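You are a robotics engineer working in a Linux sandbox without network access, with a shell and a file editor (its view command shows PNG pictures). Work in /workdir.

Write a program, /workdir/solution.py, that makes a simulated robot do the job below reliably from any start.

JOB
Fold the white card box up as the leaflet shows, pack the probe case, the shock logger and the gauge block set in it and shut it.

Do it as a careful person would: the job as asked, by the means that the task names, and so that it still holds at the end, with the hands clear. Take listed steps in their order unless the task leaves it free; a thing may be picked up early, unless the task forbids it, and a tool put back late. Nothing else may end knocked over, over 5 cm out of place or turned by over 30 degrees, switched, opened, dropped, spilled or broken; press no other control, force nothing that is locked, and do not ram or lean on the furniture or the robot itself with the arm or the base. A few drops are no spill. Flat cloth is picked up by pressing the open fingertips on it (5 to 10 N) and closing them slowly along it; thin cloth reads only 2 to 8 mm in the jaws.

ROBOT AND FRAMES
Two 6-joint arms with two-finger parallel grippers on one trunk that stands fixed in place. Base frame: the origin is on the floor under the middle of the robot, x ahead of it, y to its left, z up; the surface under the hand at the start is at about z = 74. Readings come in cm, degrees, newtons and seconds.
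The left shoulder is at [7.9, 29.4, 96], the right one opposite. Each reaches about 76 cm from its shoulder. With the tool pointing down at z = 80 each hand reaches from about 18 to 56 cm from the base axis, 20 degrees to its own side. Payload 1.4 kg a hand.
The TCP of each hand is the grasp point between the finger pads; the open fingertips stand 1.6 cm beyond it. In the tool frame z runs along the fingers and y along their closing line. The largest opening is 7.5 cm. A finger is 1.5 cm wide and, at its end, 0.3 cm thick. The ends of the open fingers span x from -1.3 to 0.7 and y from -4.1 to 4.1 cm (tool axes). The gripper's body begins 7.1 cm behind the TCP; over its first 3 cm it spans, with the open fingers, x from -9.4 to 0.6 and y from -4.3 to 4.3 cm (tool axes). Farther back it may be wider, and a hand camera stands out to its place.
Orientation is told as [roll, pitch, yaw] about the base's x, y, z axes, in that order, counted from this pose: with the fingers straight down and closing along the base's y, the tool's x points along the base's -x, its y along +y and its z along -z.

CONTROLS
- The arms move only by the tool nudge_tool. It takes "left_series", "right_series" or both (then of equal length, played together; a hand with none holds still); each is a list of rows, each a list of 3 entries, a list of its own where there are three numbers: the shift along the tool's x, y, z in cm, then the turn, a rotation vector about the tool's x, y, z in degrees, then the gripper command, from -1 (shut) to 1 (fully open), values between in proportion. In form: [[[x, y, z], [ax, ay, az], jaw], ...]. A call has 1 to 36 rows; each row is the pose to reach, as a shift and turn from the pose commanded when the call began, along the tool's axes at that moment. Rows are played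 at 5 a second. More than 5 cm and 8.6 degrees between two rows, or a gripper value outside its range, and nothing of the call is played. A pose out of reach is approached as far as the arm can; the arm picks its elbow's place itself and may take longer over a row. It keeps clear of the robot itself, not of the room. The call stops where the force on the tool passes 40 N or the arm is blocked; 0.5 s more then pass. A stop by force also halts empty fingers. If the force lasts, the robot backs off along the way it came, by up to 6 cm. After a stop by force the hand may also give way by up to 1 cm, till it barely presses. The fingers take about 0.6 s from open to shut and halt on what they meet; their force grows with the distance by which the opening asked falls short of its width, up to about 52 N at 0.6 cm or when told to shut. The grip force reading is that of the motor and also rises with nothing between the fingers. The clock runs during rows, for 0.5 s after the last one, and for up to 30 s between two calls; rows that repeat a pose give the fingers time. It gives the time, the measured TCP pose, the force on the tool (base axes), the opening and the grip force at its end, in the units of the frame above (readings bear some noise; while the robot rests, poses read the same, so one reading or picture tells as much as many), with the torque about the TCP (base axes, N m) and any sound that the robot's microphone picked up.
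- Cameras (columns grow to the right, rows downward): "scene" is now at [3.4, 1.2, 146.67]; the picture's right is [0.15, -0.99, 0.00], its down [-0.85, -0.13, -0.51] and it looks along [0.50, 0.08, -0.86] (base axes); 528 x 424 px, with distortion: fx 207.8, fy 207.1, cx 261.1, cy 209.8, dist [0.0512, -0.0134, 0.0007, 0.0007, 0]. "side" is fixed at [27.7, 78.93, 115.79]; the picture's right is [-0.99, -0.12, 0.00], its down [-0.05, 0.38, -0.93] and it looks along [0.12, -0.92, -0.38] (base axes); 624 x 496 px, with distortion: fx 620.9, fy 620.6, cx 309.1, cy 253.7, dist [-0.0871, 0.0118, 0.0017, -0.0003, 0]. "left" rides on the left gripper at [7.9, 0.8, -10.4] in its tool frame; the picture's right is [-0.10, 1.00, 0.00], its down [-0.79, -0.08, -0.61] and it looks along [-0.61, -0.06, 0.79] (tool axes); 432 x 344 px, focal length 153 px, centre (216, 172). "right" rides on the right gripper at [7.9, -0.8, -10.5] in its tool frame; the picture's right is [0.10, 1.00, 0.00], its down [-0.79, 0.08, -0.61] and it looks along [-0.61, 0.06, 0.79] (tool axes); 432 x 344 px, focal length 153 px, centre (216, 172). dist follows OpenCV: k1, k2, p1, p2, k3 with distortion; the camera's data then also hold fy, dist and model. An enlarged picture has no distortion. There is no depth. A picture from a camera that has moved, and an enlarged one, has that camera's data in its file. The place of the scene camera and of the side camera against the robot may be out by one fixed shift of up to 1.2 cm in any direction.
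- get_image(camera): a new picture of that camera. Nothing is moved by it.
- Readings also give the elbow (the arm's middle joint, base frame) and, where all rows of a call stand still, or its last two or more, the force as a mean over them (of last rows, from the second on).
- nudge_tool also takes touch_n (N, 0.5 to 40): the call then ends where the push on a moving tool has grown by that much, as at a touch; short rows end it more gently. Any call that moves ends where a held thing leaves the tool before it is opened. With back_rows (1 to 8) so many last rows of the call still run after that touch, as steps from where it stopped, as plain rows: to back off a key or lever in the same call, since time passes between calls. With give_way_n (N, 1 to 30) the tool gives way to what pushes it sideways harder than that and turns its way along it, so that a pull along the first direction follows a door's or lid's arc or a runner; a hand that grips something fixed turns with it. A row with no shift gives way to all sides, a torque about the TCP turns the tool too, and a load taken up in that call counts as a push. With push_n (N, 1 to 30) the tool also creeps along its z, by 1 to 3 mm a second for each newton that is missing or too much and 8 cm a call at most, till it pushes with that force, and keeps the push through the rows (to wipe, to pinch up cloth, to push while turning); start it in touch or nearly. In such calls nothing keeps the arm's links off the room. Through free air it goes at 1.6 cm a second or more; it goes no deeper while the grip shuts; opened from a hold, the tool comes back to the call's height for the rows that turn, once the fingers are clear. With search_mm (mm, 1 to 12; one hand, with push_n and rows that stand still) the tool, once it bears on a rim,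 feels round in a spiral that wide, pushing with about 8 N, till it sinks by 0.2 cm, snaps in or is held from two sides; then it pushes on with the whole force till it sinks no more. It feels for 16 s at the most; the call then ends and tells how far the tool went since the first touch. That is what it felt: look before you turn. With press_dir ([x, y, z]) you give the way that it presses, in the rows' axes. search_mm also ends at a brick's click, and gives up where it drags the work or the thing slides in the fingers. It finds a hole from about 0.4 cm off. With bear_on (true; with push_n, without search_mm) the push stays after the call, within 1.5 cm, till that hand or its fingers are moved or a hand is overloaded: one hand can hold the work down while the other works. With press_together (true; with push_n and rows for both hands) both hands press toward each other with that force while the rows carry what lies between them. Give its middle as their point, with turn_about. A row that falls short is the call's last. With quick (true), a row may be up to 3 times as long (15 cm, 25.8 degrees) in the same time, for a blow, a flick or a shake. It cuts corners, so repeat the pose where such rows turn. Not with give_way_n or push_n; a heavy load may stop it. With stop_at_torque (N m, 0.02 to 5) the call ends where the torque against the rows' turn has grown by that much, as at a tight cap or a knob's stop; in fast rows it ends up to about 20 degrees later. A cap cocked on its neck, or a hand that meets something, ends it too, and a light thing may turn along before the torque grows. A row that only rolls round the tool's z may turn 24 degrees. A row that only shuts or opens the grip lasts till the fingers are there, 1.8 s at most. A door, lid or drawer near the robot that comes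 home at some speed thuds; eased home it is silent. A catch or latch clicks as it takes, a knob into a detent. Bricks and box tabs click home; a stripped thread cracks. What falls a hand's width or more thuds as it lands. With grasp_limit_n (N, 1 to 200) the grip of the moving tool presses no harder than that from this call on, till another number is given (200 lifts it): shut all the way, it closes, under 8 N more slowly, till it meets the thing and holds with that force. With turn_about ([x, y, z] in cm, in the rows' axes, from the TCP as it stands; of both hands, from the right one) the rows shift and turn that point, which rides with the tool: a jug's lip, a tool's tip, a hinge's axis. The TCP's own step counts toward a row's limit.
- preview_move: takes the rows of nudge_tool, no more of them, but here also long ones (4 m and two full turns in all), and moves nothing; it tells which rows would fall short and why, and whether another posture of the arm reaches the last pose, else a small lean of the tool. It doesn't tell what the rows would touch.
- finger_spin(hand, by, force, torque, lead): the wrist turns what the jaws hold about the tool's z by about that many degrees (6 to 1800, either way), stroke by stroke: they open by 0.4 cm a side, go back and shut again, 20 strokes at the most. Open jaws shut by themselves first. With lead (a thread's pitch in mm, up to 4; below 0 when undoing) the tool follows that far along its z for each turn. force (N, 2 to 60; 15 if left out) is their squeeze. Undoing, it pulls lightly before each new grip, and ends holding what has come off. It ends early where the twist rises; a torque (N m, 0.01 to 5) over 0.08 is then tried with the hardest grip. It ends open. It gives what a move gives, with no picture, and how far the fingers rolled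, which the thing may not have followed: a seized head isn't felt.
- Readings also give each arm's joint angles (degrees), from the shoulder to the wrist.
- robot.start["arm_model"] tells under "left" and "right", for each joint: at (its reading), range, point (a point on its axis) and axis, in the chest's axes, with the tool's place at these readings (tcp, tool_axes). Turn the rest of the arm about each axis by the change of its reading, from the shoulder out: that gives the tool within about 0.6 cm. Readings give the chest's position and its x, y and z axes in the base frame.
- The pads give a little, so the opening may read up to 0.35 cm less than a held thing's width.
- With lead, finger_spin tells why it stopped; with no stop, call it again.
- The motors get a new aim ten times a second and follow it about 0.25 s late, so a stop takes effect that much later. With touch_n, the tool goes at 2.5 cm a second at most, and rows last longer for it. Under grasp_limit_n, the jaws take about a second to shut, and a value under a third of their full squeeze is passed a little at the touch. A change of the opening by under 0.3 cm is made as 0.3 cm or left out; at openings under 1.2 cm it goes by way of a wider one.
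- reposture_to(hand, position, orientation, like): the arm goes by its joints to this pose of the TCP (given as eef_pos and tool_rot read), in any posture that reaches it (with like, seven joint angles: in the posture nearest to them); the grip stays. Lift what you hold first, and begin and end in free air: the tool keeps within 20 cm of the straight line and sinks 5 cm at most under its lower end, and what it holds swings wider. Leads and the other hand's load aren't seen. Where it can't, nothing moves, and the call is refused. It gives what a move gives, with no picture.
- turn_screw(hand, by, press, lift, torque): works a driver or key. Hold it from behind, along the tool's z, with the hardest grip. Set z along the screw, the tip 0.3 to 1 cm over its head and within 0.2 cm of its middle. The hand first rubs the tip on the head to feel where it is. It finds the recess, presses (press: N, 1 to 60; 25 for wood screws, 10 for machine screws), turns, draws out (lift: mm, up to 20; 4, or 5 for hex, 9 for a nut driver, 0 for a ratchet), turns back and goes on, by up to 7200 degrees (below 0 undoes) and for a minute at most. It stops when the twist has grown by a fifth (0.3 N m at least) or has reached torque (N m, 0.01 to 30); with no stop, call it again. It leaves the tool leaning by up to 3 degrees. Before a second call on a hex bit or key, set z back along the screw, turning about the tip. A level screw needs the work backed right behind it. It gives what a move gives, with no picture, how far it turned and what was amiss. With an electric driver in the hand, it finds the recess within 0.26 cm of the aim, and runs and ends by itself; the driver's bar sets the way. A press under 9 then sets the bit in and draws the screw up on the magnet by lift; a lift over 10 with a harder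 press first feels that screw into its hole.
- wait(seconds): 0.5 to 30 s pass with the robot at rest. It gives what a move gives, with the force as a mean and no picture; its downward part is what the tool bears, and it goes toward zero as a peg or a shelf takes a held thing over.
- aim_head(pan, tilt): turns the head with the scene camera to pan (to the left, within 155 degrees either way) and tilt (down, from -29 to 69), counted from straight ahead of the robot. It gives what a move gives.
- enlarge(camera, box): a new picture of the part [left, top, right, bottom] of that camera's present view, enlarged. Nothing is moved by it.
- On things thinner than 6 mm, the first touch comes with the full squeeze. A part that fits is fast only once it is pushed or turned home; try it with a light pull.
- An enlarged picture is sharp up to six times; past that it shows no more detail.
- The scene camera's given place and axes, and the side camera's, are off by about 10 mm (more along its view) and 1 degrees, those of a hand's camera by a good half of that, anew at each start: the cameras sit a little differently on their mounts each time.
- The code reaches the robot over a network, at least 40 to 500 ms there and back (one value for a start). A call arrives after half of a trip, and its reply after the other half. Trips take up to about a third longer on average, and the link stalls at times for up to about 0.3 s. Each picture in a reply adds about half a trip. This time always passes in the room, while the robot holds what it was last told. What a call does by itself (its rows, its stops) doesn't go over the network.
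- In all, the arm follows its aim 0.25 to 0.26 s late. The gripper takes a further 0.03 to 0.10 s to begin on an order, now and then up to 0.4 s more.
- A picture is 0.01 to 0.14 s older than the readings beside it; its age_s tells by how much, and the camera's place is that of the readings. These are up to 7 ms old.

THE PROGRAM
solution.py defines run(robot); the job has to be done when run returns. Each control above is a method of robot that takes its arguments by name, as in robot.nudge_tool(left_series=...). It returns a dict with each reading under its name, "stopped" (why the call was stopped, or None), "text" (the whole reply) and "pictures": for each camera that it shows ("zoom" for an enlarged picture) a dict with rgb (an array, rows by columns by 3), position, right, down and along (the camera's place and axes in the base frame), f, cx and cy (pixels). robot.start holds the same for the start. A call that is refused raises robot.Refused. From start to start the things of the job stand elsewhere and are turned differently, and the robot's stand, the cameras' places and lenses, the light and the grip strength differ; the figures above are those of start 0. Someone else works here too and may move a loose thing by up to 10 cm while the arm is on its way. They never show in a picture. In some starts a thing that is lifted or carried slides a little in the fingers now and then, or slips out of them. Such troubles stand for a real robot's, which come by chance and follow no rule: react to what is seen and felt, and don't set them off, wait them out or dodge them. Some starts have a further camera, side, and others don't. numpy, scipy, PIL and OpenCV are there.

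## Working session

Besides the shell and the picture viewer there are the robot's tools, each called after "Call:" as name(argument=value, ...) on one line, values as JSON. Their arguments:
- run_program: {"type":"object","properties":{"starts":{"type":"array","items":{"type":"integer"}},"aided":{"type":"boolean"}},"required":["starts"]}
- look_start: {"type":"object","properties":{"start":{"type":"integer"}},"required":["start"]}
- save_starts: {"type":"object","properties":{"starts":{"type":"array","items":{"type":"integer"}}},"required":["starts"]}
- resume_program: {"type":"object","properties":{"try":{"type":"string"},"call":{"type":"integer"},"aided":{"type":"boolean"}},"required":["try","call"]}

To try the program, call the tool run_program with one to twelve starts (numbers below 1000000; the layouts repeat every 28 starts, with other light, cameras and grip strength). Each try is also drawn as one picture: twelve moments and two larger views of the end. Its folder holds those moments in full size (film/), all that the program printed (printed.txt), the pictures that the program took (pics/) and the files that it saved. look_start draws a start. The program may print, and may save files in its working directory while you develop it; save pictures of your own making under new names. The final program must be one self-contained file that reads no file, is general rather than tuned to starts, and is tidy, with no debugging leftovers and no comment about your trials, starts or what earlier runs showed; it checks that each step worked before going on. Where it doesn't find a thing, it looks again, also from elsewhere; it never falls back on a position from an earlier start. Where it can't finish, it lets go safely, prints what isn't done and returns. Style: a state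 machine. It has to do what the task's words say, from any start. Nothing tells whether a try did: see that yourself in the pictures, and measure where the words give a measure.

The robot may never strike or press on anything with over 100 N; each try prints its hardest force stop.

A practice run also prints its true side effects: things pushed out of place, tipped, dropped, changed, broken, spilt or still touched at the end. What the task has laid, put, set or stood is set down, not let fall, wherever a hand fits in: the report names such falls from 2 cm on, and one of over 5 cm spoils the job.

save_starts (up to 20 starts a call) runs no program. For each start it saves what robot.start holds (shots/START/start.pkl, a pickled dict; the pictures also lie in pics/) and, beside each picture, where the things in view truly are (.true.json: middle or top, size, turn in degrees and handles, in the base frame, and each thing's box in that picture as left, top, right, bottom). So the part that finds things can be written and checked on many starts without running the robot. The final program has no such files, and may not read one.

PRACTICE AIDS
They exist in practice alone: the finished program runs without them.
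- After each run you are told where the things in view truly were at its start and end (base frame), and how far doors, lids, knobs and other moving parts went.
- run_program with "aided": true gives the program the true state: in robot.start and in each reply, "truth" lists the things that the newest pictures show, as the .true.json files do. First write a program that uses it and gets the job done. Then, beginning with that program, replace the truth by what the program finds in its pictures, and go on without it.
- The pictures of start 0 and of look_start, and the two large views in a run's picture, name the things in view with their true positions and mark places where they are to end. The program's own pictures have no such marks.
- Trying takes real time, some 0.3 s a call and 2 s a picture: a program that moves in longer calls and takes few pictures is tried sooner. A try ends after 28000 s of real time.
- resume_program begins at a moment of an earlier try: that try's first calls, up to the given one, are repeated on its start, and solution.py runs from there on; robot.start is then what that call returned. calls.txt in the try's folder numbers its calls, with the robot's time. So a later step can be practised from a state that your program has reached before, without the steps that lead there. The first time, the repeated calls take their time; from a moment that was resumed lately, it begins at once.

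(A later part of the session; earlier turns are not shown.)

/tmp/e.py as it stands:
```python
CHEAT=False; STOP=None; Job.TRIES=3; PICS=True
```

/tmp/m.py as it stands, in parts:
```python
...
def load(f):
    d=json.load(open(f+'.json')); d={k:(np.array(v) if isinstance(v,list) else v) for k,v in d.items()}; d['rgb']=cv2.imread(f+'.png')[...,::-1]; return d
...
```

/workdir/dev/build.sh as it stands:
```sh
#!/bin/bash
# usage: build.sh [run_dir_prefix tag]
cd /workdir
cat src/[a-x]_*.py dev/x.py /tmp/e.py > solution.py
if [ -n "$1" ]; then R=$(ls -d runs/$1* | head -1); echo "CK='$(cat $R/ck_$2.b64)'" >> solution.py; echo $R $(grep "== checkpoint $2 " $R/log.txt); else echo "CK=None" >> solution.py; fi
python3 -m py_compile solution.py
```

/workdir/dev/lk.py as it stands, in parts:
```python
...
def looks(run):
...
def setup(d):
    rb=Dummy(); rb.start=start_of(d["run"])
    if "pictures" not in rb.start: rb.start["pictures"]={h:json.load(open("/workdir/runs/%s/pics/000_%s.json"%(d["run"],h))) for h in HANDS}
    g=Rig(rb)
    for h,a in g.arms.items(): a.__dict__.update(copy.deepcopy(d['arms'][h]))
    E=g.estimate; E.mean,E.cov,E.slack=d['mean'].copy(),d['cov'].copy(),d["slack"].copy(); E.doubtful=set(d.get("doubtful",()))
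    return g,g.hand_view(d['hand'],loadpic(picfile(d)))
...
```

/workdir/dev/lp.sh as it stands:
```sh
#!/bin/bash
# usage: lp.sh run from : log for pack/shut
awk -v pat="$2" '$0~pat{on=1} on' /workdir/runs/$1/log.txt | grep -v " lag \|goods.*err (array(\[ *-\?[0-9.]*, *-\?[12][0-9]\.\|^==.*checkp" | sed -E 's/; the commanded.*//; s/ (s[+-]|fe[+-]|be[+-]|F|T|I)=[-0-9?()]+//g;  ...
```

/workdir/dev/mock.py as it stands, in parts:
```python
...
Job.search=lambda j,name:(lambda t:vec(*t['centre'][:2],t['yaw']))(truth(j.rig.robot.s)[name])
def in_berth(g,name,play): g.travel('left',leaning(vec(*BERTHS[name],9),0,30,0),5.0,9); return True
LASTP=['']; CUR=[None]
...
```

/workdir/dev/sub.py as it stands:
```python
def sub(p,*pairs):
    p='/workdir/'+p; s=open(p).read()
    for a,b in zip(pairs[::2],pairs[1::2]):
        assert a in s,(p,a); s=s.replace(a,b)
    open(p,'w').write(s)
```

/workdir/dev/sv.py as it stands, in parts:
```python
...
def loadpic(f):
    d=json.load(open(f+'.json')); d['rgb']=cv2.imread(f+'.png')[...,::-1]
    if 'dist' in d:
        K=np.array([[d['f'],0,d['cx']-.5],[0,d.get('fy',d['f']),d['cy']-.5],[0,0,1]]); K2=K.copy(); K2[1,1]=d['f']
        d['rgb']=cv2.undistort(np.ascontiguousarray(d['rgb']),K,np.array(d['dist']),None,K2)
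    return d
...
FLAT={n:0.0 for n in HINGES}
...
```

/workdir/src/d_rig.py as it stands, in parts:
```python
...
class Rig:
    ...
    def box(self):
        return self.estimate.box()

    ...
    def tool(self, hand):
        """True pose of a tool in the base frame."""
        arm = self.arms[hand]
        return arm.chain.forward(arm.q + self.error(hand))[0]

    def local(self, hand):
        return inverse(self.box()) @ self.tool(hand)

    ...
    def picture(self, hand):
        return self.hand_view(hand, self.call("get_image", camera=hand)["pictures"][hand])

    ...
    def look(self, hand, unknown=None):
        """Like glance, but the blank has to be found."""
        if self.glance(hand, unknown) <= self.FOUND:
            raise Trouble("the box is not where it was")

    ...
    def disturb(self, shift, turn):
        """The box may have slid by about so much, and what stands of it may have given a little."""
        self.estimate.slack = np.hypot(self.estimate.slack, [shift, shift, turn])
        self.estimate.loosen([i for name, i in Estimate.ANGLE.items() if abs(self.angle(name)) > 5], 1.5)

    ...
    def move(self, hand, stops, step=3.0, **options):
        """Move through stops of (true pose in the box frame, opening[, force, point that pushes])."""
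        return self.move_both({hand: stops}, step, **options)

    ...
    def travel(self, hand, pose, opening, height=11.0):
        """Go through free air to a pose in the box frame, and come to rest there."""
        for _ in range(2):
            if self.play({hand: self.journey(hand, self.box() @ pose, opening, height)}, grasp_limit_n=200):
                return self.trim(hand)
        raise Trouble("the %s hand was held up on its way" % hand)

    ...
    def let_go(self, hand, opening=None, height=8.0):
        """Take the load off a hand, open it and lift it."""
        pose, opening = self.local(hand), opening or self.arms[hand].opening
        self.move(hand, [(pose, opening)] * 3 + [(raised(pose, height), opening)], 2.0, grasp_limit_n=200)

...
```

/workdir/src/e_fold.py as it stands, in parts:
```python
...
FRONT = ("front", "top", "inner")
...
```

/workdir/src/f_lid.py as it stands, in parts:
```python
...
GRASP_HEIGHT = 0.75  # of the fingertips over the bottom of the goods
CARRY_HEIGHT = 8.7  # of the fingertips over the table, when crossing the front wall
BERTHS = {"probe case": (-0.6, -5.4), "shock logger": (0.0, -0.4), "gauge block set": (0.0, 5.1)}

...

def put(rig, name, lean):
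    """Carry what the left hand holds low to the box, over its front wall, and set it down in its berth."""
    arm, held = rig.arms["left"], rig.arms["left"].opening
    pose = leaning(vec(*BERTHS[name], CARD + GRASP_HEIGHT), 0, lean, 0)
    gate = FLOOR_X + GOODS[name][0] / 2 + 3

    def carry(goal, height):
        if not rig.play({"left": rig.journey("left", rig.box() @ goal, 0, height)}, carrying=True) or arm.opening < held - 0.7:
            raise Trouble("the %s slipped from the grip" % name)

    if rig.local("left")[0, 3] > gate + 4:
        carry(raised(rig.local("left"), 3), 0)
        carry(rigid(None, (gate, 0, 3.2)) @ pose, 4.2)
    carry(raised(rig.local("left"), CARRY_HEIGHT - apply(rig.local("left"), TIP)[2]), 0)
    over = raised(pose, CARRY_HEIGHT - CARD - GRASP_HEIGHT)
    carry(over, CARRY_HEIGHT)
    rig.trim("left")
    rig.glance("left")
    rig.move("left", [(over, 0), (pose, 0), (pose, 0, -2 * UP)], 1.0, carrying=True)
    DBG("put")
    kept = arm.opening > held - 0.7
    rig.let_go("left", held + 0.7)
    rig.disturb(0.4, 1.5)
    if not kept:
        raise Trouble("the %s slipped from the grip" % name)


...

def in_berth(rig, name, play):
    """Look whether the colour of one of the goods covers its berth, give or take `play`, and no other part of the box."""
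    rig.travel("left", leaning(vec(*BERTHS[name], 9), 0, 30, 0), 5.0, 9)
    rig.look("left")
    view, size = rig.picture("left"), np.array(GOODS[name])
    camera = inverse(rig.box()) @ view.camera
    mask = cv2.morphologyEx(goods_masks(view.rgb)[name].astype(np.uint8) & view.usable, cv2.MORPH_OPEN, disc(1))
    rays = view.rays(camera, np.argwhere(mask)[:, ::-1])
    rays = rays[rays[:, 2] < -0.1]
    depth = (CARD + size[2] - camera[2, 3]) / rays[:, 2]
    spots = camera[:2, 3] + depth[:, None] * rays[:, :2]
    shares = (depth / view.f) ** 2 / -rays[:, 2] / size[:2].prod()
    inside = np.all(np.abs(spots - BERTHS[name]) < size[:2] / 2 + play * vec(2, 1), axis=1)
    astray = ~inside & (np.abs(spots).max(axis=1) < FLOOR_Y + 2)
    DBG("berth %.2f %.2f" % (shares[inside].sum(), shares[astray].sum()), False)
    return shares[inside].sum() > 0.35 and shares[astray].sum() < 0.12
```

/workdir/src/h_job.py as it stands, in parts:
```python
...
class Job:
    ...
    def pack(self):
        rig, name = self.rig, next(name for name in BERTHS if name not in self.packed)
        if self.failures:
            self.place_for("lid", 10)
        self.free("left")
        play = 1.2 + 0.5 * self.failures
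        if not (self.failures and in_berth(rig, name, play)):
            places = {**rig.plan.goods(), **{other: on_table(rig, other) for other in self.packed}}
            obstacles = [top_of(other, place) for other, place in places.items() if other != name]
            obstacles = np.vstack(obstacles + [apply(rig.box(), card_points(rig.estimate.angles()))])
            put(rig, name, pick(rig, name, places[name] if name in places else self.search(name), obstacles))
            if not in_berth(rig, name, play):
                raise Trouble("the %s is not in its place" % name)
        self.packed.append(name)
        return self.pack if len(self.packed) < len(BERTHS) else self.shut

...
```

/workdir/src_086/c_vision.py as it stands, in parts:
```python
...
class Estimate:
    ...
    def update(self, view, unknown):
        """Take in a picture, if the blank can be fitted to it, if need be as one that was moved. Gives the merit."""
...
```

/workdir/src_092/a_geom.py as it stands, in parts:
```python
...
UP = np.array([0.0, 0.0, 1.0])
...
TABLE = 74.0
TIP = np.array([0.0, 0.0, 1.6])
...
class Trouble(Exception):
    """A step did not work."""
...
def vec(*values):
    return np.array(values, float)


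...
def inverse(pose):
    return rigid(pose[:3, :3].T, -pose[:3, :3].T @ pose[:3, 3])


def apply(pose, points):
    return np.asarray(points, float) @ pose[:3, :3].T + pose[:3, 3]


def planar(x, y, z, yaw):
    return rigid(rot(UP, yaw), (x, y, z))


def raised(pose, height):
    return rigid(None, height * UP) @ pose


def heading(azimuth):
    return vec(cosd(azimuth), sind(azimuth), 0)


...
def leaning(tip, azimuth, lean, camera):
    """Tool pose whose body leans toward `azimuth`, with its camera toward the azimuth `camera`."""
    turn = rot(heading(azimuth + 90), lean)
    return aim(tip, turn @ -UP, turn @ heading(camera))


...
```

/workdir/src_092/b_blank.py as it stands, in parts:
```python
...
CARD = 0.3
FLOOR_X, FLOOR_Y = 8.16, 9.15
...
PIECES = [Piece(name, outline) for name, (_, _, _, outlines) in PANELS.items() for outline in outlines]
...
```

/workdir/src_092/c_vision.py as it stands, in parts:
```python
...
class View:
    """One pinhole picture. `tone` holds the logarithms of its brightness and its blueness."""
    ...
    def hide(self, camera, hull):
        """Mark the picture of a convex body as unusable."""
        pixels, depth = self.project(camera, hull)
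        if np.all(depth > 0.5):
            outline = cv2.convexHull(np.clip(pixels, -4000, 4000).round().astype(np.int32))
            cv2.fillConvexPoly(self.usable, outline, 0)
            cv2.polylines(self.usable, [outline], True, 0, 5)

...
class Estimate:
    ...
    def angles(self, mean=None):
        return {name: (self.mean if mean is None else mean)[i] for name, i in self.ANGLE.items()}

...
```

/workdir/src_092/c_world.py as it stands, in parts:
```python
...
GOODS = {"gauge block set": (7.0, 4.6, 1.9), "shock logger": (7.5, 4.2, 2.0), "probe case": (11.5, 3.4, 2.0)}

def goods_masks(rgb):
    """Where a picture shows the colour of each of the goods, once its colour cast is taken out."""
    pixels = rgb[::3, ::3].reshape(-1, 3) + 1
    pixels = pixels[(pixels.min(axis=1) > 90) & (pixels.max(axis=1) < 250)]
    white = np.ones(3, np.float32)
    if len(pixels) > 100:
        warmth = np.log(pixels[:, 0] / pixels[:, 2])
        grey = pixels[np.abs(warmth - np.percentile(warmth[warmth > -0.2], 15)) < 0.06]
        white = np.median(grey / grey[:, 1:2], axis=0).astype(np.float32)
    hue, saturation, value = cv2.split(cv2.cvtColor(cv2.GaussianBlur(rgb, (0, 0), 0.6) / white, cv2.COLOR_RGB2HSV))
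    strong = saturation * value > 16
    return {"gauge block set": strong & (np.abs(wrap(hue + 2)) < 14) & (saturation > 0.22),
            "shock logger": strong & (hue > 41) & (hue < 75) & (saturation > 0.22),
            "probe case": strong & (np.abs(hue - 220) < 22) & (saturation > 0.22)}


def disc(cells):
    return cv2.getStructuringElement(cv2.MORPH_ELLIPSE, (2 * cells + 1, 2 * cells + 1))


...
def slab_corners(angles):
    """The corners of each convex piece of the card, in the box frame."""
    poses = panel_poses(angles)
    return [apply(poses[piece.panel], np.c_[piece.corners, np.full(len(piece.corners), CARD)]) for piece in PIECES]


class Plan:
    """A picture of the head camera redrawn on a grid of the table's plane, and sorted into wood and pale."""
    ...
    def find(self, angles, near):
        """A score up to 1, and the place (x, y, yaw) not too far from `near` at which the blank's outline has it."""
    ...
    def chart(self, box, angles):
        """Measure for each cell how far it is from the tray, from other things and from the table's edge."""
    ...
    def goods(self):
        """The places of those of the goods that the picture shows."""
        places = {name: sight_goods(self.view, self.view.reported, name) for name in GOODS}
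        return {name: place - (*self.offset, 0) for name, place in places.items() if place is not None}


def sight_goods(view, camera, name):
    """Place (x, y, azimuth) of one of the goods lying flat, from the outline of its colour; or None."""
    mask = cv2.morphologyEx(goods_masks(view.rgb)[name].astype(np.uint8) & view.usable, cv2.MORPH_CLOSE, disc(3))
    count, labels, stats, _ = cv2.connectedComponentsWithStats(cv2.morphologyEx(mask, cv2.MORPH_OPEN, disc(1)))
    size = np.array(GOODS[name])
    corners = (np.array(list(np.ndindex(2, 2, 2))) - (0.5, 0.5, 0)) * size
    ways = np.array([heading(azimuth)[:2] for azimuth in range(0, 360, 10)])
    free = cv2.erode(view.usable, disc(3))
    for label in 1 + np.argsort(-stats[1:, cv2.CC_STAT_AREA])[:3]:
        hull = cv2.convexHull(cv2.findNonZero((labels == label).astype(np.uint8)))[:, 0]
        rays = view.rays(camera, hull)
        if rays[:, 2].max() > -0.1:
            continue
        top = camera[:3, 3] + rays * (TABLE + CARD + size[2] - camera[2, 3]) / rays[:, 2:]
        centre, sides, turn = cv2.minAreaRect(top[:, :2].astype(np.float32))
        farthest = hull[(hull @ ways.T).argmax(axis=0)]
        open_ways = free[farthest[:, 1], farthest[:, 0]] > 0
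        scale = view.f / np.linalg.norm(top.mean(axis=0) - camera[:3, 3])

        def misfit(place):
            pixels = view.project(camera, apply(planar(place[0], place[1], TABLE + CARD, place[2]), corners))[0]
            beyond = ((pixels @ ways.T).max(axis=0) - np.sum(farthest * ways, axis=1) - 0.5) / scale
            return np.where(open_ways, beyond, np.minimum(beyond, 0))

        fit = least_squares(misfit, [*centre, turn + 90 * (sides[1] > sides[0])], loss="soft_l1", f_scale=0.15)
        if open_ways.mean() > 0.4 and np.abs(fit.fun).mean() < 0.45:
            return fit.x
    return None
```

```bash
cd /workdir && dev/lp.sh 093_start50 "checkpoint pack" 170 | head -14; grep -h "berth" runs/093*/log.txt | awk '{printf "%s/%s ",$4,$5}'; cat > /tmp/t1.py <<'E'
exec(open('/workdir/dev/lk.py').read())
np.set_printoptions(precision=1,suppress=True,linewidth=200)
for run in sorted(glob.glob('/workdir/runs/093_*')):
    run=os.path.basename(run)
    for d in looks(run):
        if d['by'][-1]!='in_berth' or d['unknown']!='goods': continue
        g,v=setup(d); box=g.box(); L=g.local('left')
        name=min(BERTHS,key=lambda n:abs(BERTHS[n][1]-L[1,3]))
        mask=cv2.morphologyEx(goods_masks(v.rgb)[name].astype(np.uint8)&v.usable,cv2.MORPH_OPEN,disc(1))
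        px=np.argwhere(mask)[:,::-1]; cam=inverse(box)@v.camera
        rays=v.rays(cam,px); depth=(CARD+GOODS[name][2]-cam[2,3])/rays[:,2]
        pts=(cam[:3,3]+rays*depth[:,None])[:,:2]-BERTHS[name]
        near=np.abs(pts+BERTHS[name]).max(axis=1)<11
        b=d['T']['white card box']; t=d['T'][name]; tl=apply(inverse(planar(*b['centre'][:2],74,b['yaw']-90)),t['centre'])
        print(run,d['n'],name[:5],'true',tl[:2]-BERTHS[name],round((t['yaw']-b['yaw']+180)%180-90),'seen x from back end %.1f'%(np.percentile(pts[near,0],0.3)+GOODS[name][0]/2),np.percentile(pts[near],(1,99),axis=0).T.ravel() if near.any() else '')
E
OMP_NUM_THREADS=1 python3 /tmp/t1.py
```

```text
 goods gauge block set [31.7, 11.9, 75.3] 101.0 0 err (([-1.2, -1. ]), -2)
 goods shock logger [47.0, 14.3, 75.4] 103.0 0 err (([-1.9, -1. ]), -3)
 goods probe case [39.3, 13.1, 75.4] 96.0 0 err (([-1.2, -1. ]), 0)
 goods probe case [39.3, 13.1, 75.4] 96.0 0 err (([ 0.9, -3.7]), -2)
 goods probe case [39.3, 13.1, 75.4] 96.0 0 err (([ 0.5, -2.1]), -2)
 goods probe case [39.3, 13.1, 75.4] 96.0 0 err (([ 0.9, -5.9]), -2)
 goods probe case [39.3, 13.1, 75.4] 96.0 0 err (([ 0.3, -2.8]), 3)
1122 #494 look l m0.76 box 39.7 -10.2 y92 (+0.5 -0.6 -1)| B=43 L=7?(-1) fl=71? w+=93? w-=85
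1127 #496 put: l [-1.5 -7.6 1.1] [-1.4 -4.2 1.1] w3.4 g32 F[-1 -2 3] B=43 L=7?(-1) fl=71? w+=93? w-=85
1131 #499 look l m0.94 box 40.2 -10.1 y92 (+0.5 -0.7 -1)| B=42 L=7?(-1) fl=71? w+=93? w-=85
1131 #500 berth 0.53 0.00
== again pack
 goods gauge block set [31.7, 11.9, 75.3] 101.0 0 err (([-1.2, -1. ]), -2)
 goods shock logger [47.0, 14.3, 75.4] 103.0 0 err (([-1.9, -1. ]), -3)
0.87/0.00 0.84/0.00 1.01/0.00 0.53/0.00 0.63/0.00 0.74/0.00 0.75/0.00 0.79/0.00 0.84/0.00 0.92/0.00 0.81/0.00 0.95/0.00 093_start49 516 probe true [ 0.3 -0.1] 1 seen x from back end 0.3 [-5.3  6.1 -1.8  1.5]
093_start49 537 shock true [ 0.  -0.3] 1 seen x from back end 0.1 [-3.6  4.7 -2.3  1.7]
093_start49 559 gauge true [ 0.4 -0.3] 0 seen x from back end 0.5 [-2.9  4.7 -2.4  1.9]
093_start50 500 probe true [2.1 0. ] -2 seen x from back end 2.0 [-3.7  6.6 -1.4  1.7]
093_start50 521 shock true [ 0.5 -0.2] 1 seen x from back end 0.5 [-3.2  4.6 -2.2  1.8]
093_start50 544 gauge true [ 0.5 -0.2] 2 seen x from back end 0.6 [-2.8  3.8 -2.5  1.9]
093_start51 488 probe true [ 0.4 -0.1] 1 seen x from back end 0.1 [-5.5  5.6 -1.6  1.7]
093_start51 510 shock true [ 0.3 -0.4] 0 seen x from back end 0.3 [-3.3  4.7 -2.4  1.6]
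093_start51 532 gauge true [ 0.7 -0.3] 0 seen x from back end 0.7 [-2.7  4.3 -2.4  2. ]
093_start54 449 probe true [ 0.7 -0. ] 0 seen x from back end 0.3 [-5.2  6.  -1.5  1.7]
093_start54 471 shock true [ 0.6 -0.3] 0 seen x from back end 0.7 [-2.9  4.9 -2.3  1.8]
093_start54 492 gauge true [ 0.5 -0.2] 0 seen x from back end 0.6 [-2.8  4.5 -2.3  2. ]
```

```bash
cd /workdir && cat > /tmp/t1.py <<'E'
exec(open('/workdir/dev/lk.py').read())
ims=[]
for d in looks('093_start50'):
    if d['by'][-1]!='spot_goods': continue
    g,v=setup(d)
    name='probe case'
    mask=cv2.morphologyEx(goods_masks(v.rgb)[name].astype(np.uint8)&v.usable,cv2.MORPH_OPEN,disc(1))
    im=v.rgb[...,::-1].astype(np.uint8).copy(); e=mask-cv2.erode(mask,disc(1)); im[e>0]=(0,0,255); ims.append(cv2.resize(im[:220,100:330],None,fx=1.5,fy=1.5)); print(d['n'],d['file'])
    if len(ims)==4: break
cv2.imwrite('/tmp/a.png',np.hstack(ims[:4]))
E
OMP_NUM_THREADS=1 python3 /tmp/t1.py
```

```text
475 /workdir/runs/093_start50/pics/521_left
478 /workdir/runs/093_start50/pics/524_left
482 /workdir/runs/093_start50/pics/528_left
485 /workdir/runs/093_start50/pics/531_left
```

View /tmp/a.png

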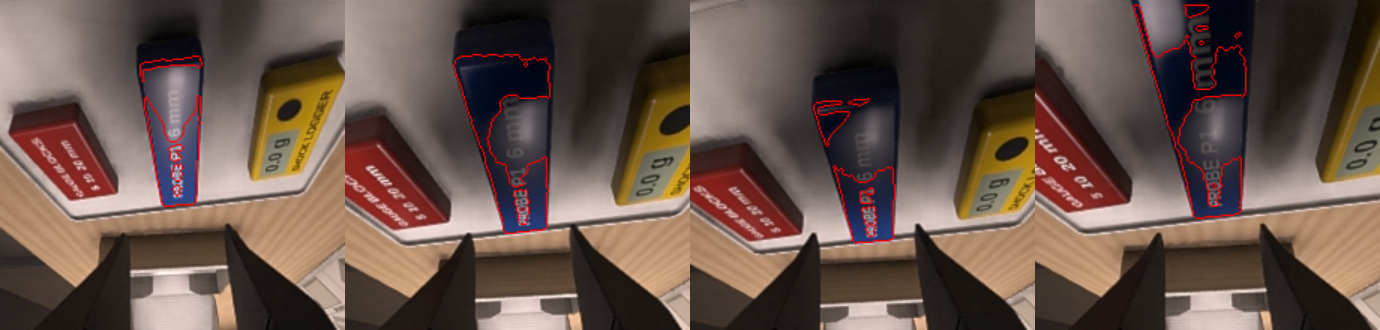

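```bash
cd /workdir && cat > /tmp/t2.py <<'E'
exec(open('/workdir/dev/lk.py').read())
np.set_printoptions(precision=1,suppress=True,linewidth=200)
import sys
old_sight,old_masks=sight_goods,goods_masks
exec(open('/tmp/new.py').read())
new_sight,new_masks=sight_goods,goods_masks
CACHE='/tmp/goodsviews.pkl'
if not os.path.exists(CACHE):
    items=[]
    for run in sorted(glob.glob('/workdir/runs/09[1-9]_*')+glob.glob('/workdir/runs/08[56]_*')):
        run=os.path.basename(run)
        try: L=looks(run)
        except Exception: continue
        for d in L:
            if d['by'][-1] not in('spot_goods','in_berth') or d['unknown']!='goods' or 'file' not in d: continue
            try: g,v=setup(d)
            except Exception: continue
            tip=apply(g.tool('left'),TIP)
            if not all(n in d['T'] for n in GOODS): continue
            name=min(GOODS,key=lambda n:np.linalg.norm(tip[:2]-d['T'][n]['centre'][:2]))
            for piece,corners in zip(PIECES,slab_corners(g.estimate.angles())):
                if piece.panel in FRONT: v.hide(v.camera,apply(g.box(),corners))
            v.locate=None; t=d['T'][name]; v.tone=None
            items.append((run,d['n'],name,g.local('left')[0,3]<9,v.__dict__,np.array(t['centre'][:2])+g.estimate.mean[:2]-d['T']['white card box']['centre'][:2],t['yaw']))
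    pickle.dump(items,open(CACHE,'wb'))
res={}
for run,n,name,inbox,vd,c,yaw in pickle.load(open(CACHE,'rb')):
    v=View.__new__(View); v.__dict__.update(vd); out=[]
    for f,goods_masks in ((old_sight,old_masks),(new_sight,new_masks)):
        r=f(v,v.camera,name)
        if r is None: out.append(np.full(3,np.nan)); continue
        e=r[:2]-c; cam=heading(yaw)[:2]*np.sign(heading(yaw)[:2]@(v.camera[:2,3]-c)); out.append(vec(e@cam,e@vec(-cam[1],cam[0]),(r[2]-yaw+90)%180-90))
    res.setdefault((name,inbox),[]).append(out)
    if not np.abs(out[1][:2]).max()<1.3 or not np.abs(out[0][:2]).max()<1.6: print(run,n,name[:5],'box' if inbox else 'tray',*out)
for k,r in res.items():
    r=np.array(r); print(k,len(r),'mean',*np.nanmean(r,axis=0).round(2),'sd',*[np.array2string(s,precision=2) for s in np.nanstd(r,axis=0)],'none',np.isnan(r[:,:,0]).sum(axis=0))
E
python3 - <<'E'
s=open('/workdir/src/c_world.py').read()
m=s[s.index('def goods_masks'):s.index('def disc')]
f=s[s.index('def sight_goods'):]
m=m.replace('''"probe case": strong & (np.abs(hue - 220) < 22) & (saturation > 0.22)}''','''"probe case": spread_from(strong & blue, blue & (saturation * value > 7))}''').replace('''    return {"gauge''','''    blue = (np.abs(hue - 220) < 24) & (saturation > 0.22)
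    return {"gauge''')
m+='''def spread_from(seeds, mask):
    """The connected parts of a mask that hold some of the seeds."""
    count, labels = cv2.connectedComponents(cv2.morphologyEx(mask.astype(np.uint8), cv2.MORPH_OPEN, disc(1)))
    return (np.bincount(labels[seeds], minlength=count) > 10)[labels] & (labels > 0)


'''
f=f.replace('''        hull = cv2.convexHull(cv2.findNonZero((labels == label).astype(np.uint8)))[:, 0]
''','''        distances = np.linalg.norm(middles - middles[label], axis=1)
        parts = 1 + np.flatnonzero(((distances < 0.9 * size[0]) & (stats[:, cv2.CC_STAT_AREA] > 0.03 * stats[label, cv2.CC_STAT_AREA]))[1:])
        hull = cv2.convexHull(cv2.findNonZero(np.isin(labels, parts).astype(np.uint8)))[:, 0]
''').replace('count, labels, stats, _ =','_, labels, stats, centroids =').replace('''    free = cv2''','''    rays = view.rays(camera, centroids)
    middles = rays[:, :2] * (TABLE + CARD + size[2] - camera[2, 3]) / np.minimum(rays[:, 2:], -0.01)
    free = cv2''')
open('/tmp/new.py','w').write(m+f)
E
OMP_NUM_THREADS=1 python3 /tmp/t2.py
```

```text
085_start9 434 shock tray [ 0.   1.5 -0.5] [ 0.   1.5 -0.5]
092_start36 556 probe box [-2.3  0.3 -0.5] [-2.2  0.3 -0.2]
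092_start36 564 probe box [-1.4  0.1  0.2] [-1.3  0.1  0.1]
092_start36 582 shock tray [ 1.9  0.7 -1.1] [ 1.9  0.7 -1.1]
092_start36 586 shock tray [ 2.2  0.7 -1.2] [ 2.2  0.7 -1.2]
092_start52 468 probe box [-1.6 -0.4 -6.8] [-1.5 -0.  -1.5]
092_start52 483 probe box [-1.9  0.5 -0.3] [-1.8  0.4 -0.5]
092_start52 486 probe box [-1.6  0.  -1.7] [-1.   0.1 -1.1]
092_start52 499 probe box [-2.5  0.4  2.8] [ 0.1 -0.  -1.8]
093_start50 475 probe tray [-3.2 -0.1 -2.3] [-0.7 -0.3 -1.4]
093_start50 482 probe tray [-5.3  0.1 -2. ] [-0.8 -0.2 -1.4]
093_start50 485 probe tray [-2.2  0.4  3.2] [-0.5 -0.1 -0.6]
093_start50 544 gauge box [-1.4  0.3 -3.2] [-1.4  0.3 -3.2]
('gauge block set', np.False_) 35 mean [-0.2  0.2 -0.2] [-0.2  0.2 -0.2] sd [0.33 0.46 1.45] [0.33 0.46 1.45] none [0 0]
('gauge block set', np.True_) 14 mean [-0.7  0.1 -0.4] [-0.7  0.1 -0.4] sd [0.24 0.12 2.37] [0.24 0.12 2.37] none [0 0]
('shock logger', np.False_) 33 mean [ 0.   0.3 -0.7] [ 0.   0.3 -0.7] sd [0.68 0.54 0.63] [0.68 0.54 0.63] none [0 0]
('shock logger', np.True_) 14 mean [-0.3  0.1 -0.3] [-0.3  0.1 -0.3] sd [0.29 0.06 1.07] [0.29 0.06 1.07] none [0 0]
('probe case', np.False_) 36 mean [-0.6  0.3 -0.3] [-0.3  0.2 -0.4] sd [1.02 0.5  1.04] [0.36 0.51 0.78] none [0 0]
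('probe case', np.True_) 27 mean [-1.1  0.1  0.1] [-0.7  0.1 -0.2] sd [0.68 0.21 1.95] [0.61 0.12 0.96] none [0 0]
```

```bash
cd /workdir && export OMP_NUM_THREADS=1 OPENBLAS_NUM_THREADS=1 && cat > /tmp/p.py <<'E'
exec(open('/workdir/dev/sub.py').read())
sub('src/c_world.py',
'''    return {"gauge block set": strong''','''    blue = (np.abs(hue - 220) < 24) & (saturation > 0.22)
    return {"gauge block set": strong''',
'''"probe case": strong & (np.abs(hue - 220) < 22) & (saturation > 0.22)}
''','''"probe case": spread_from(strong & blue, blue & (saturation * value > 7))}


def spread_from(seeds, mask):
    """The connected parts of a mask that hold some of the seeds."""
    count, labels = cv2.connectedComponents(cv2.morphologyEx(mask.astype(np.uint8), cv2.MORPH_OPEN, disc(1)))
    return (np.bincount(labels[seeds], minlength=count) > 10)[labels] & (labels > 0)
''',
'''from the outline of its colour; or None."""''','''from the outline of its colour; or None.

    Glare may cut the colour into patches, so those that lie close together count as one."""''',
'    count, labels, stats, _ = cv2.connectedComponentsWithStats(cv2.morphologyEx(mask, cv2.MORPH_OPEN, disc(1)))\n    size = np.array(GOODS[name])\n',
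'    _, labels, stats, middles = cv2.connectedComponentsWithStats(cv2.morphologyEx(mask, cv2.MORPH_OPEN, disc(1)))\n    size, areas = np.array(GOODS[name]), stats[1:, cv2.CC_STAT_AREA]\n    middles = on_level(view, camera, middles[1:], TABLE + CARD + size[2])\n',
'''    for label in 1 + np.argsort(-stats[1:, cv2.CC_STAT_AREA])[:3]:
        hull = cv2.convexHull(cv2.findNonZero((labels == label).astype(np.uint8)))[:, 0]
        rays = view.rays(camera, hull)
        if rays[:, 2].max() > -0.1:
            continue
        top = camera[:3, 3] + rays * (TABLE + CARD + size[2] - camera[2, 3]) / rays[:, 2:]
''','''    for patch in np.argsort(-areas)[:3]:
        near = (np.linalg.norm(middles - middles[patch], axis=1) < 0.9 * size[0]) & (areas > 0.03 * areas[patch])
        hull = cv2.convexHull(cv2.findNonZero(np.isin(labels, 1 + np.flatnonzero(near)).astype(np.uint8)))[:, 0]
        if view.rays(camera, hull)[:, 2].max() > -0.1:
            continue
        top = on_level(view, camera, hull, TABLE + CARD + size[2])
''',
'''def sight_goods(view''','''def on_level(view, camera, pixels, height):
    """Where the rays through these pixels come down to a height."""
    rays = view.rays(camera, pixels)
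    return camera[:3, 3] + rays * (height - camera[2, 3]) / np.minimum(rays[:, 2:], -0.01)


def sight_goods(view''')
s=open('src/f_lid.py').read()
s=s[:s.index('def in_berth')]+'''def berth_offset(rig, name, play):
    """How far (x, y) one of the goods lies off its berth; None if its colour is not there, give or take `play`."""
    rig.travel("left", at_berth(name, 30, (0, 0, 8)), 5.0, 9)
    rig.look("left")
    view, size = rig.picture("left"), np.array(GOODS[name])
    camera = inverse(rig.box()) @ view.camera
    mask = cv2.morphologyEx(goods_masks(view.rgb)[name].astype(np.uint8) & view.usable, cv2.MORPH_OPEN, disc(1))
    spots = on_level(view, camera, np.argwhere(mask)[:, ::-1], CARD + size[2])
    spots = spots[np.abs(spots).max(axis=1) < FLOOR_Y + 2]
    shares = ((spots - camera[:3, 3]) @ camera[:3, 2]) ** 3 / (camera[2, 3] - spots[:, 2]) / view.f ** 2 / size[:2].prod()
    offsets = spots[:, :2] - BERTHS[name]
    inside = np.all(np.abs(offsets) < size[:2] / 2 + play * vec(2.5, 1), axis=1)
    DBG("berth %.2f %.2f" % (shares[inside].sum(), shares[~inside].sum()), False)
    if shares[inside].sum() < 0.3 or shares[~inside].sum() > 0.12:
        return None
    low, high = np.percentile(offsets[inside], (0.3, 99.7), axis=0)
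    return vec(low[0] + size[0] / 2, (low[1] + high[1]) / 2)


def blocks_flap(name, offset):
    """Whether one of the goods lies where the lid's flap comes down."""
    return BERTHS[name][0] + offset[0] + GOODS[name][0] / 2 > 6.1


def reseat(rig, name, offset):
    """Take hold of one of the goods that lies off its berth, and move it there."""
    grasp, goal = at_berth(name, 30, (offset[0] / 2, offset[1], 0)), at_berth(name, 30, (-offset[0] / 2, 0, 0.2))
    opening = GOODS[name][1] + 1.2
    rig.move("left", [(raised(grasp, 6), opening), (grasp, opening)] + [(grasp, 0)] * 4
             + [(raised(grasp, 0.4), 0), (goal, 0), (goal, 0, -2 * UP)], 1.0, grasp_limit_n=40)
    rig.let_go("left", opening - 0.5)
    rig.disturb(0.4, 1.5)
'''
open('src/f_lid.py','w').write(s)
sub('src/f_lid.py',
'(-0.6, -5.4), "shock','(-1.0, -5.4), "shock',
'''    pose = leaning(vec(*BERTHS[name], CARD + GRASP_HEIGHT), 0, lean, 0)
''','''    pose = at_berth(name, lean)
''',
'''def put(rig''','''def at_berth(name, lean, shift=(0, 0, 0)):
    return leaning(vec(*BERTHS[name], CARD + GRASP_HEIGHT) + shift, 0, lean, 0)


def put(rig''')
sub('src/h_job.py',
'''        if not (self.failures and in_berth(rig, name, play)):
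''','''        offset = berth_offset(rig, name, play) if self.failures else None
        if offset is None:
''','''            if not in_berth(rig, name, play):
                raise Trouble("the %s is not in its place" % name)
''','''            offset = berth_offset(rig, name, play)
        if offset is not None and blocks_flap(name, offset):
            reseat(rig, name, offset)
            offset = berth_offset(rig, name, play)
        if offset is None or blocks_flap(name, offset - 0.3 * (1 + self.failures)):
            raise Trouble("the %s is not in its place" % name)
''')
sub('dev/mock.py',"def in_berth(g,name,play): g.travel('left',leaning(vec(*BERTHS[name],9),0,30,0),5.0,9); return True","def berth_offset(g,name,play): g.travel('left',at_berth(name,30,(0,0,8)),5.0,9); g.robot.k=getattr(g.robot,'k',0)+1; return vec(2.0*(g.robot.k==1),0)")
E
python3 /tmp/p.py && cat > /tmp/t1.py <<'E'
exec(open('/workdir/dev/lk.py').read())
np.set_printoptions(precision=1,suppress=True,linewidth=200)
def DBG(t,p): print('   ',t,end=' ')
for run in sorted(glob.glob('/workdir/runs/09[23]_*')):
    run=os.path.basename(run)
    for d in looks(run):
        if d['by'][-1] not in('in_berth','spot_goods') or d['unknown']!='goods' or 'pick' in d['by']: continue
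        g,v=setup(d); L=g.local('left')
        name=min(BERTHS,key=lambda n:abs(BERTHS[n][1]-L[1,3]))
        g.picture=lambda h:v; g.look=g.travel=lambda *a:None
        b=d['T']['white card box']; t=d['T'][name]; tl=apply(inverse(planar(*b['centre'][:2],74,b['yaw']-90)),t['centre'])
        o=berth_offset(g,name,1.2); print(run,name[:5],tl[:2]-BERTHS[name],o,blocks_flap(name,o))
v.rgb[:]=120; print(berth_offset(g,name,1.2), sight_goods(v,v.camera,name))
E
python3 /tmp/t1.py | grep -v "shock\|gauge"; sed -i 's/^exec(open(.\/tmp\/new.py.).read())//' /tmp/t2.py; python3 /tmp/t2.py | tail -6;  python3 dev/mock.py 22
```

```text
    berth 0.81 0.00 092_start34 probe [1.  0.1] [0.8 0.2] False
    berth 0.81 0.00 092_start36 probe [ 0.5 -0.3] [ 0.6 -0.4] False
    berth 0.78 0.00 092_start36 probe [ 1.4 -0.3] [ 0.9 -0.3] False
    berth 0.65 0.00 092_start39 probe [1.3 0.2] [1.1 0.2] False
    berth 0.75 0.00 092_start52 probe [0.9 0.1] [0.7 0.1] False
    berth 0.68 0.00 092_start52 probe [ 2.3 -0. ] [2.3 0.1] True
    berth 0.90 0.00 093_start49 probe [ 0.7 -0.1] [ 0.6 -0.2] False
    berth 0.55 0.00 093_start50 probe [2.5 0. ] [2.4 0.1] True
    berth 0.79 0.00 093_start51 probe [ 0.8 -0.1] [ 0.5 -0. ] False
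    berth 0.95 0.00 093_start54 probe [ 1.1 -0. ] [0.7 0.1] False
    berth 0.00 0.00 None None
('gauge block set', np.False_) 35 mean [-0.2  0.2 -0.2] [-0.2  0.2 -0.2] sd [0.33 0.46 1.45] [0.33 0.46 1.45] none [0 0]
('gauge block set', np.True_) 14 mean [-0.7  0.1 -0.4] [-0.7  0.1 -0.4] sd [0.24 0.12 2.37] [0.24 0.12 2.37] none [0 0]
('shock logger', np.False_) 33 mean [ 0.   0.3 -0.7] [ 0.   0.3 -0.7] sd [0.68 0.54 0.63] [0.68 0.54 0.63] none [0 0]
('shock logger', np.True_) 14 mean [-0.3  0.1 -0.3] [-0.3  0.1 -0.3] sd [0.29 0.06 1.07] [0.29 0.06 1.07] none [0 0]
('probe case', np.False_) 36 mean [-0.3  0.2 -0.4] [-0.3  0.2 -0.4] sd [0.36 0.51 0.78] [0.36 0.51 0.78] none [0 0]
('probe case', np.True_) 27 mean [-0.7  0.1 -0.2] [-0.7  0.1 -0.2] sd [0.61 0.12 0.96] [0.61 0.12 0.96] none [0 0]
The box is folded, packed and shut.
22 t796 side-(41 -17 84) front ear-(34 -18 81) front(38 -19 84) front(38 -19 84) front(38 -19 84) back ear+(42 -10 93) | roll_inner_wall:l stand 0.1 9s
```

```bash
cd /workdir && export OMP_NUM_THREADS=1 OPENBLAS_NUM_THREADS=1 && sed -n 20,45p dev/sv.py; for d in runs/093*; do echo $d $(grep -c "arm was blocked" $d/log.txt); done; grep -B3 -A3 "passed its limit" runs/093_start50/log.txt | cut -c1-210
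```

```text
    return f[-1][:-4] if f else '/workdir/shots/%d/pics/000_scene'%s
FLAT={n:0.0 for n in HINGES}
def paint(P):
    im=P.rgb[...,::-1].copy()
    im[P.maps['tray']<=0]*=(1,.4,.4); im[P.maps['tall']<=0]*=(.4,.4,1); im[P.maps['edge']<=0]*=.4
    return np.ascontiguousarray(im.astype(np.uint8))
if __name__=='__main__':
    ims=[]
    for s in range(28):
        v=View(loadpic(survey_file(s))); t0=time.time(); P=Plan(v)
        sc,pl=P.find(FLAT,vec(40,-15),26); box=planar(pl[0],pl[1],74,pl[2]); P.chart(box,FLAT)
        b=truth(s)['white card box']
        print(s,'zoom' in survey_file(s),'%.2f'%sc,(pl-[*b['centre'][:2],b['yaw']%360-90]).round(1),'%.2fs'%(time.time()-t0))
        im=paint(P)
        for o in P.shadow(box,FLAT): cv2.polylines(im,[np.round(o[:,::-1]).astype(np.int32)],True,(0,160,0),1)
        im=np.ascontiguousarray(im[::-1,::-1][20:190,20:320]); cv2.putText(im,str(s),(3,14),0,.5,(0,255,255),1); ims.append(im)
    ims+=[ims[0]*0]*2
    cv2.imwrite('/tmp/a.png',np.vstack([np.hstack(ims[i:i+6]) for i in range(0,30,6)]))
runs/093_start49 1
runs/093_start50 5
runs/093_start51 2
runs/093_start54 3
832 #359 place wing-: [ 40.4 -10.5  91.5] 0.8 -> [ 40. -11.  90.] 0.5
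835 #361 look r m0.97 box 39.8 -10.0 y92 t0 (+0.6 -0.6 -1)| F=89 T=84 I=95 s+=90 fe+=90 be+=90 w+=94? s-=90 fe-=90 be-=88
838 #363 look r m0.92 box 39.8 -10.0 y92 t0 (+0.6 -0.6 -1)| F=89 T=84 I=95 s+=90 fe+=90 be+=90? w+=94? s-=90 fe-=90 be-=88
   >> #365 stopped in row 7 (right hand): the force on the tool passed its limit at 40 N (the readings are from after the stop); the commanded pose is now the measured one
854 #368 lag [ 0.1 -0.4 -0.4 -0.9  0.7  0.1]
855 #370 look r m0.97 box 39.9 -10.2 y92 t0 (+0.4 -0.6 -1)| F=89 T=84 I=95 s+=90 fe+=90 be+=90 w+=94? s-=90 fe-=90 be-=88 w-=16(3)
857 #371 lag [ 0.1 -0.7  0.7 -0.7  0.4  0. ]
--
999 #435 look r m0.91 box 39.7 -10.2 y92 t0 (+0.2 -0.6 -1)| F=89 T=84 I=95(91) fl=15 s+=90 fe+=90 be+=89 w+=93 s-=90 fe-=90 be-=88? w-=85?
1013 #440 look r m0.92 box 39.7 -10.2 y92 t0 (+0.3 -0.7 -1)| F=89 T=84 I=95(91) fl=33 s+=90 fe+=90 be+=89 w+=93 s-=90 fe-=90 be-=88? w-=85?
1015 #442 look r m0.90 box 39.7 -10.2 y92 t0 (+0.3 -0.7 -1)| F=89 T=84 I=95(91) fl=33 s+=90 fe+=90 be+=89 w+=93 s-=90 fe-=90 be-=88? w-=85?
   >> #446 stopped in row 3 (left hand): the force on the tool passed its limit at 40 N (the readings are from after the stop); the commanded pose is now the measured one
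1034 #449 look r m0.91 box 39.7 -10.2 y92 t0 (+0.3 -0.6 -1)| F=89 T=84 I=95(91) fl=73 s+=90 fe+=90 be+=89 w+=93 s-=90 fe-=90 be-=88? w-=85?
== checkpoint raise_back_wall call 449 t 1034 real 1936
1034 #449 place lid: [ 40.  -10.8  90.9] 0.6 -> [ 40. -11.  90.] 0.6
```

```bash
cd /workdir && export OMP_NUM_THREADS=1 OPENBLAS_NUM_THREADS=1 && cat > /tmp/t1.py <<'E'
exec(open('/workdir/dev/lk.py').read())
np.set_printoptions(precision=1,suppress=True,linewidth=200)
for run in sorted(glob.glob('/workdir/runs/09[123]_*')):
    f=sorted(glob.glob(run+'/pics/*_zoom.png'))[0][:-4]; v=View(loadpic(f)); T=looks(os.path.basename(run))[0]['T']
    P=Plan(v); sc,pl=P.find(FLAT,vec(40,-11.5),26); P.chart(planar(pl[0],pl[1],74,pl[2]),FLAT); P.offset=pl[:2]-T['white card box']['centre'][:2]
    G=P.goods(); print(os.path.basename(run),'%.2f'%sc,[ (G[n][:2]-T[n]['centre'][:2]) if n in G else None for n in GOODS])
E
python3 /tmp/t1.py; sed -n '365,367p;445,448p' runs/093_start50/calls.txt | cut -c1-200; dev/build.sh
```

```text
091_start32 0.71 [array([ 0.4, -0.3]), array([ 0. , -0.5]), array([ 0.3, -0.4])]
091_start36 0.91 [array([0.4, 0.2]), array([0.6, 0.2]), array([0.5, 0.2])]
091_start47 0.73 [array([-0.7,  1. ]), array([-0.1,  1.2]), array([-0.4,  1.2])]
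091_start52 0.79 [array([ 0.3, -0.2]), array([ 0.3, -0.1]), array([ 0.3, -0.1])]
092_start34 0.88 [array([-0.5, -0.2]), array([-0.3, -0.3]), array([-0.4, -0.3])]
092_start36 0.91 [array([0.4, 0.2]), array([0.6, 0.2]), array([0.5, 0.2])]
092_start39 0.93 [array([ 0.9, -1.1]), array([ 0.4, -1.5]), array([ 0.9, -1.3])]
092_start52 0.79 [array([ 0.3, -0.2]), array([ 0.3, -0.1]), array([ 0.3, -0.1])]
093_start49 0.81 [array([ 0.1, -0.7]), array([ 0.2, -0.7]), array([ 0.3, -0.6])]
093_start50 0.75 [array([ 0.4, -0.6]), array([-0.3, -0.6]), array([ 0.3, -0.6])]
093_start51 0.82 [array([-0.4,  0. ]), array([-0.3,  0.2]), array([-0.2,  0.1])]
093_start54 0.77 [array([0.7, 0.7]), array([0.8, 0.9]), array([0.8, 0.8])]
365 848.5 s nudge_tool
366 850.1 s nudge_tool
367 852.3 s nudge_tool
445 1028.7 s nudge_tool
446 1030.0 s nudge_tool
447 1031.8 s nudge_tool
448 1034.7 s nudge_tool
```

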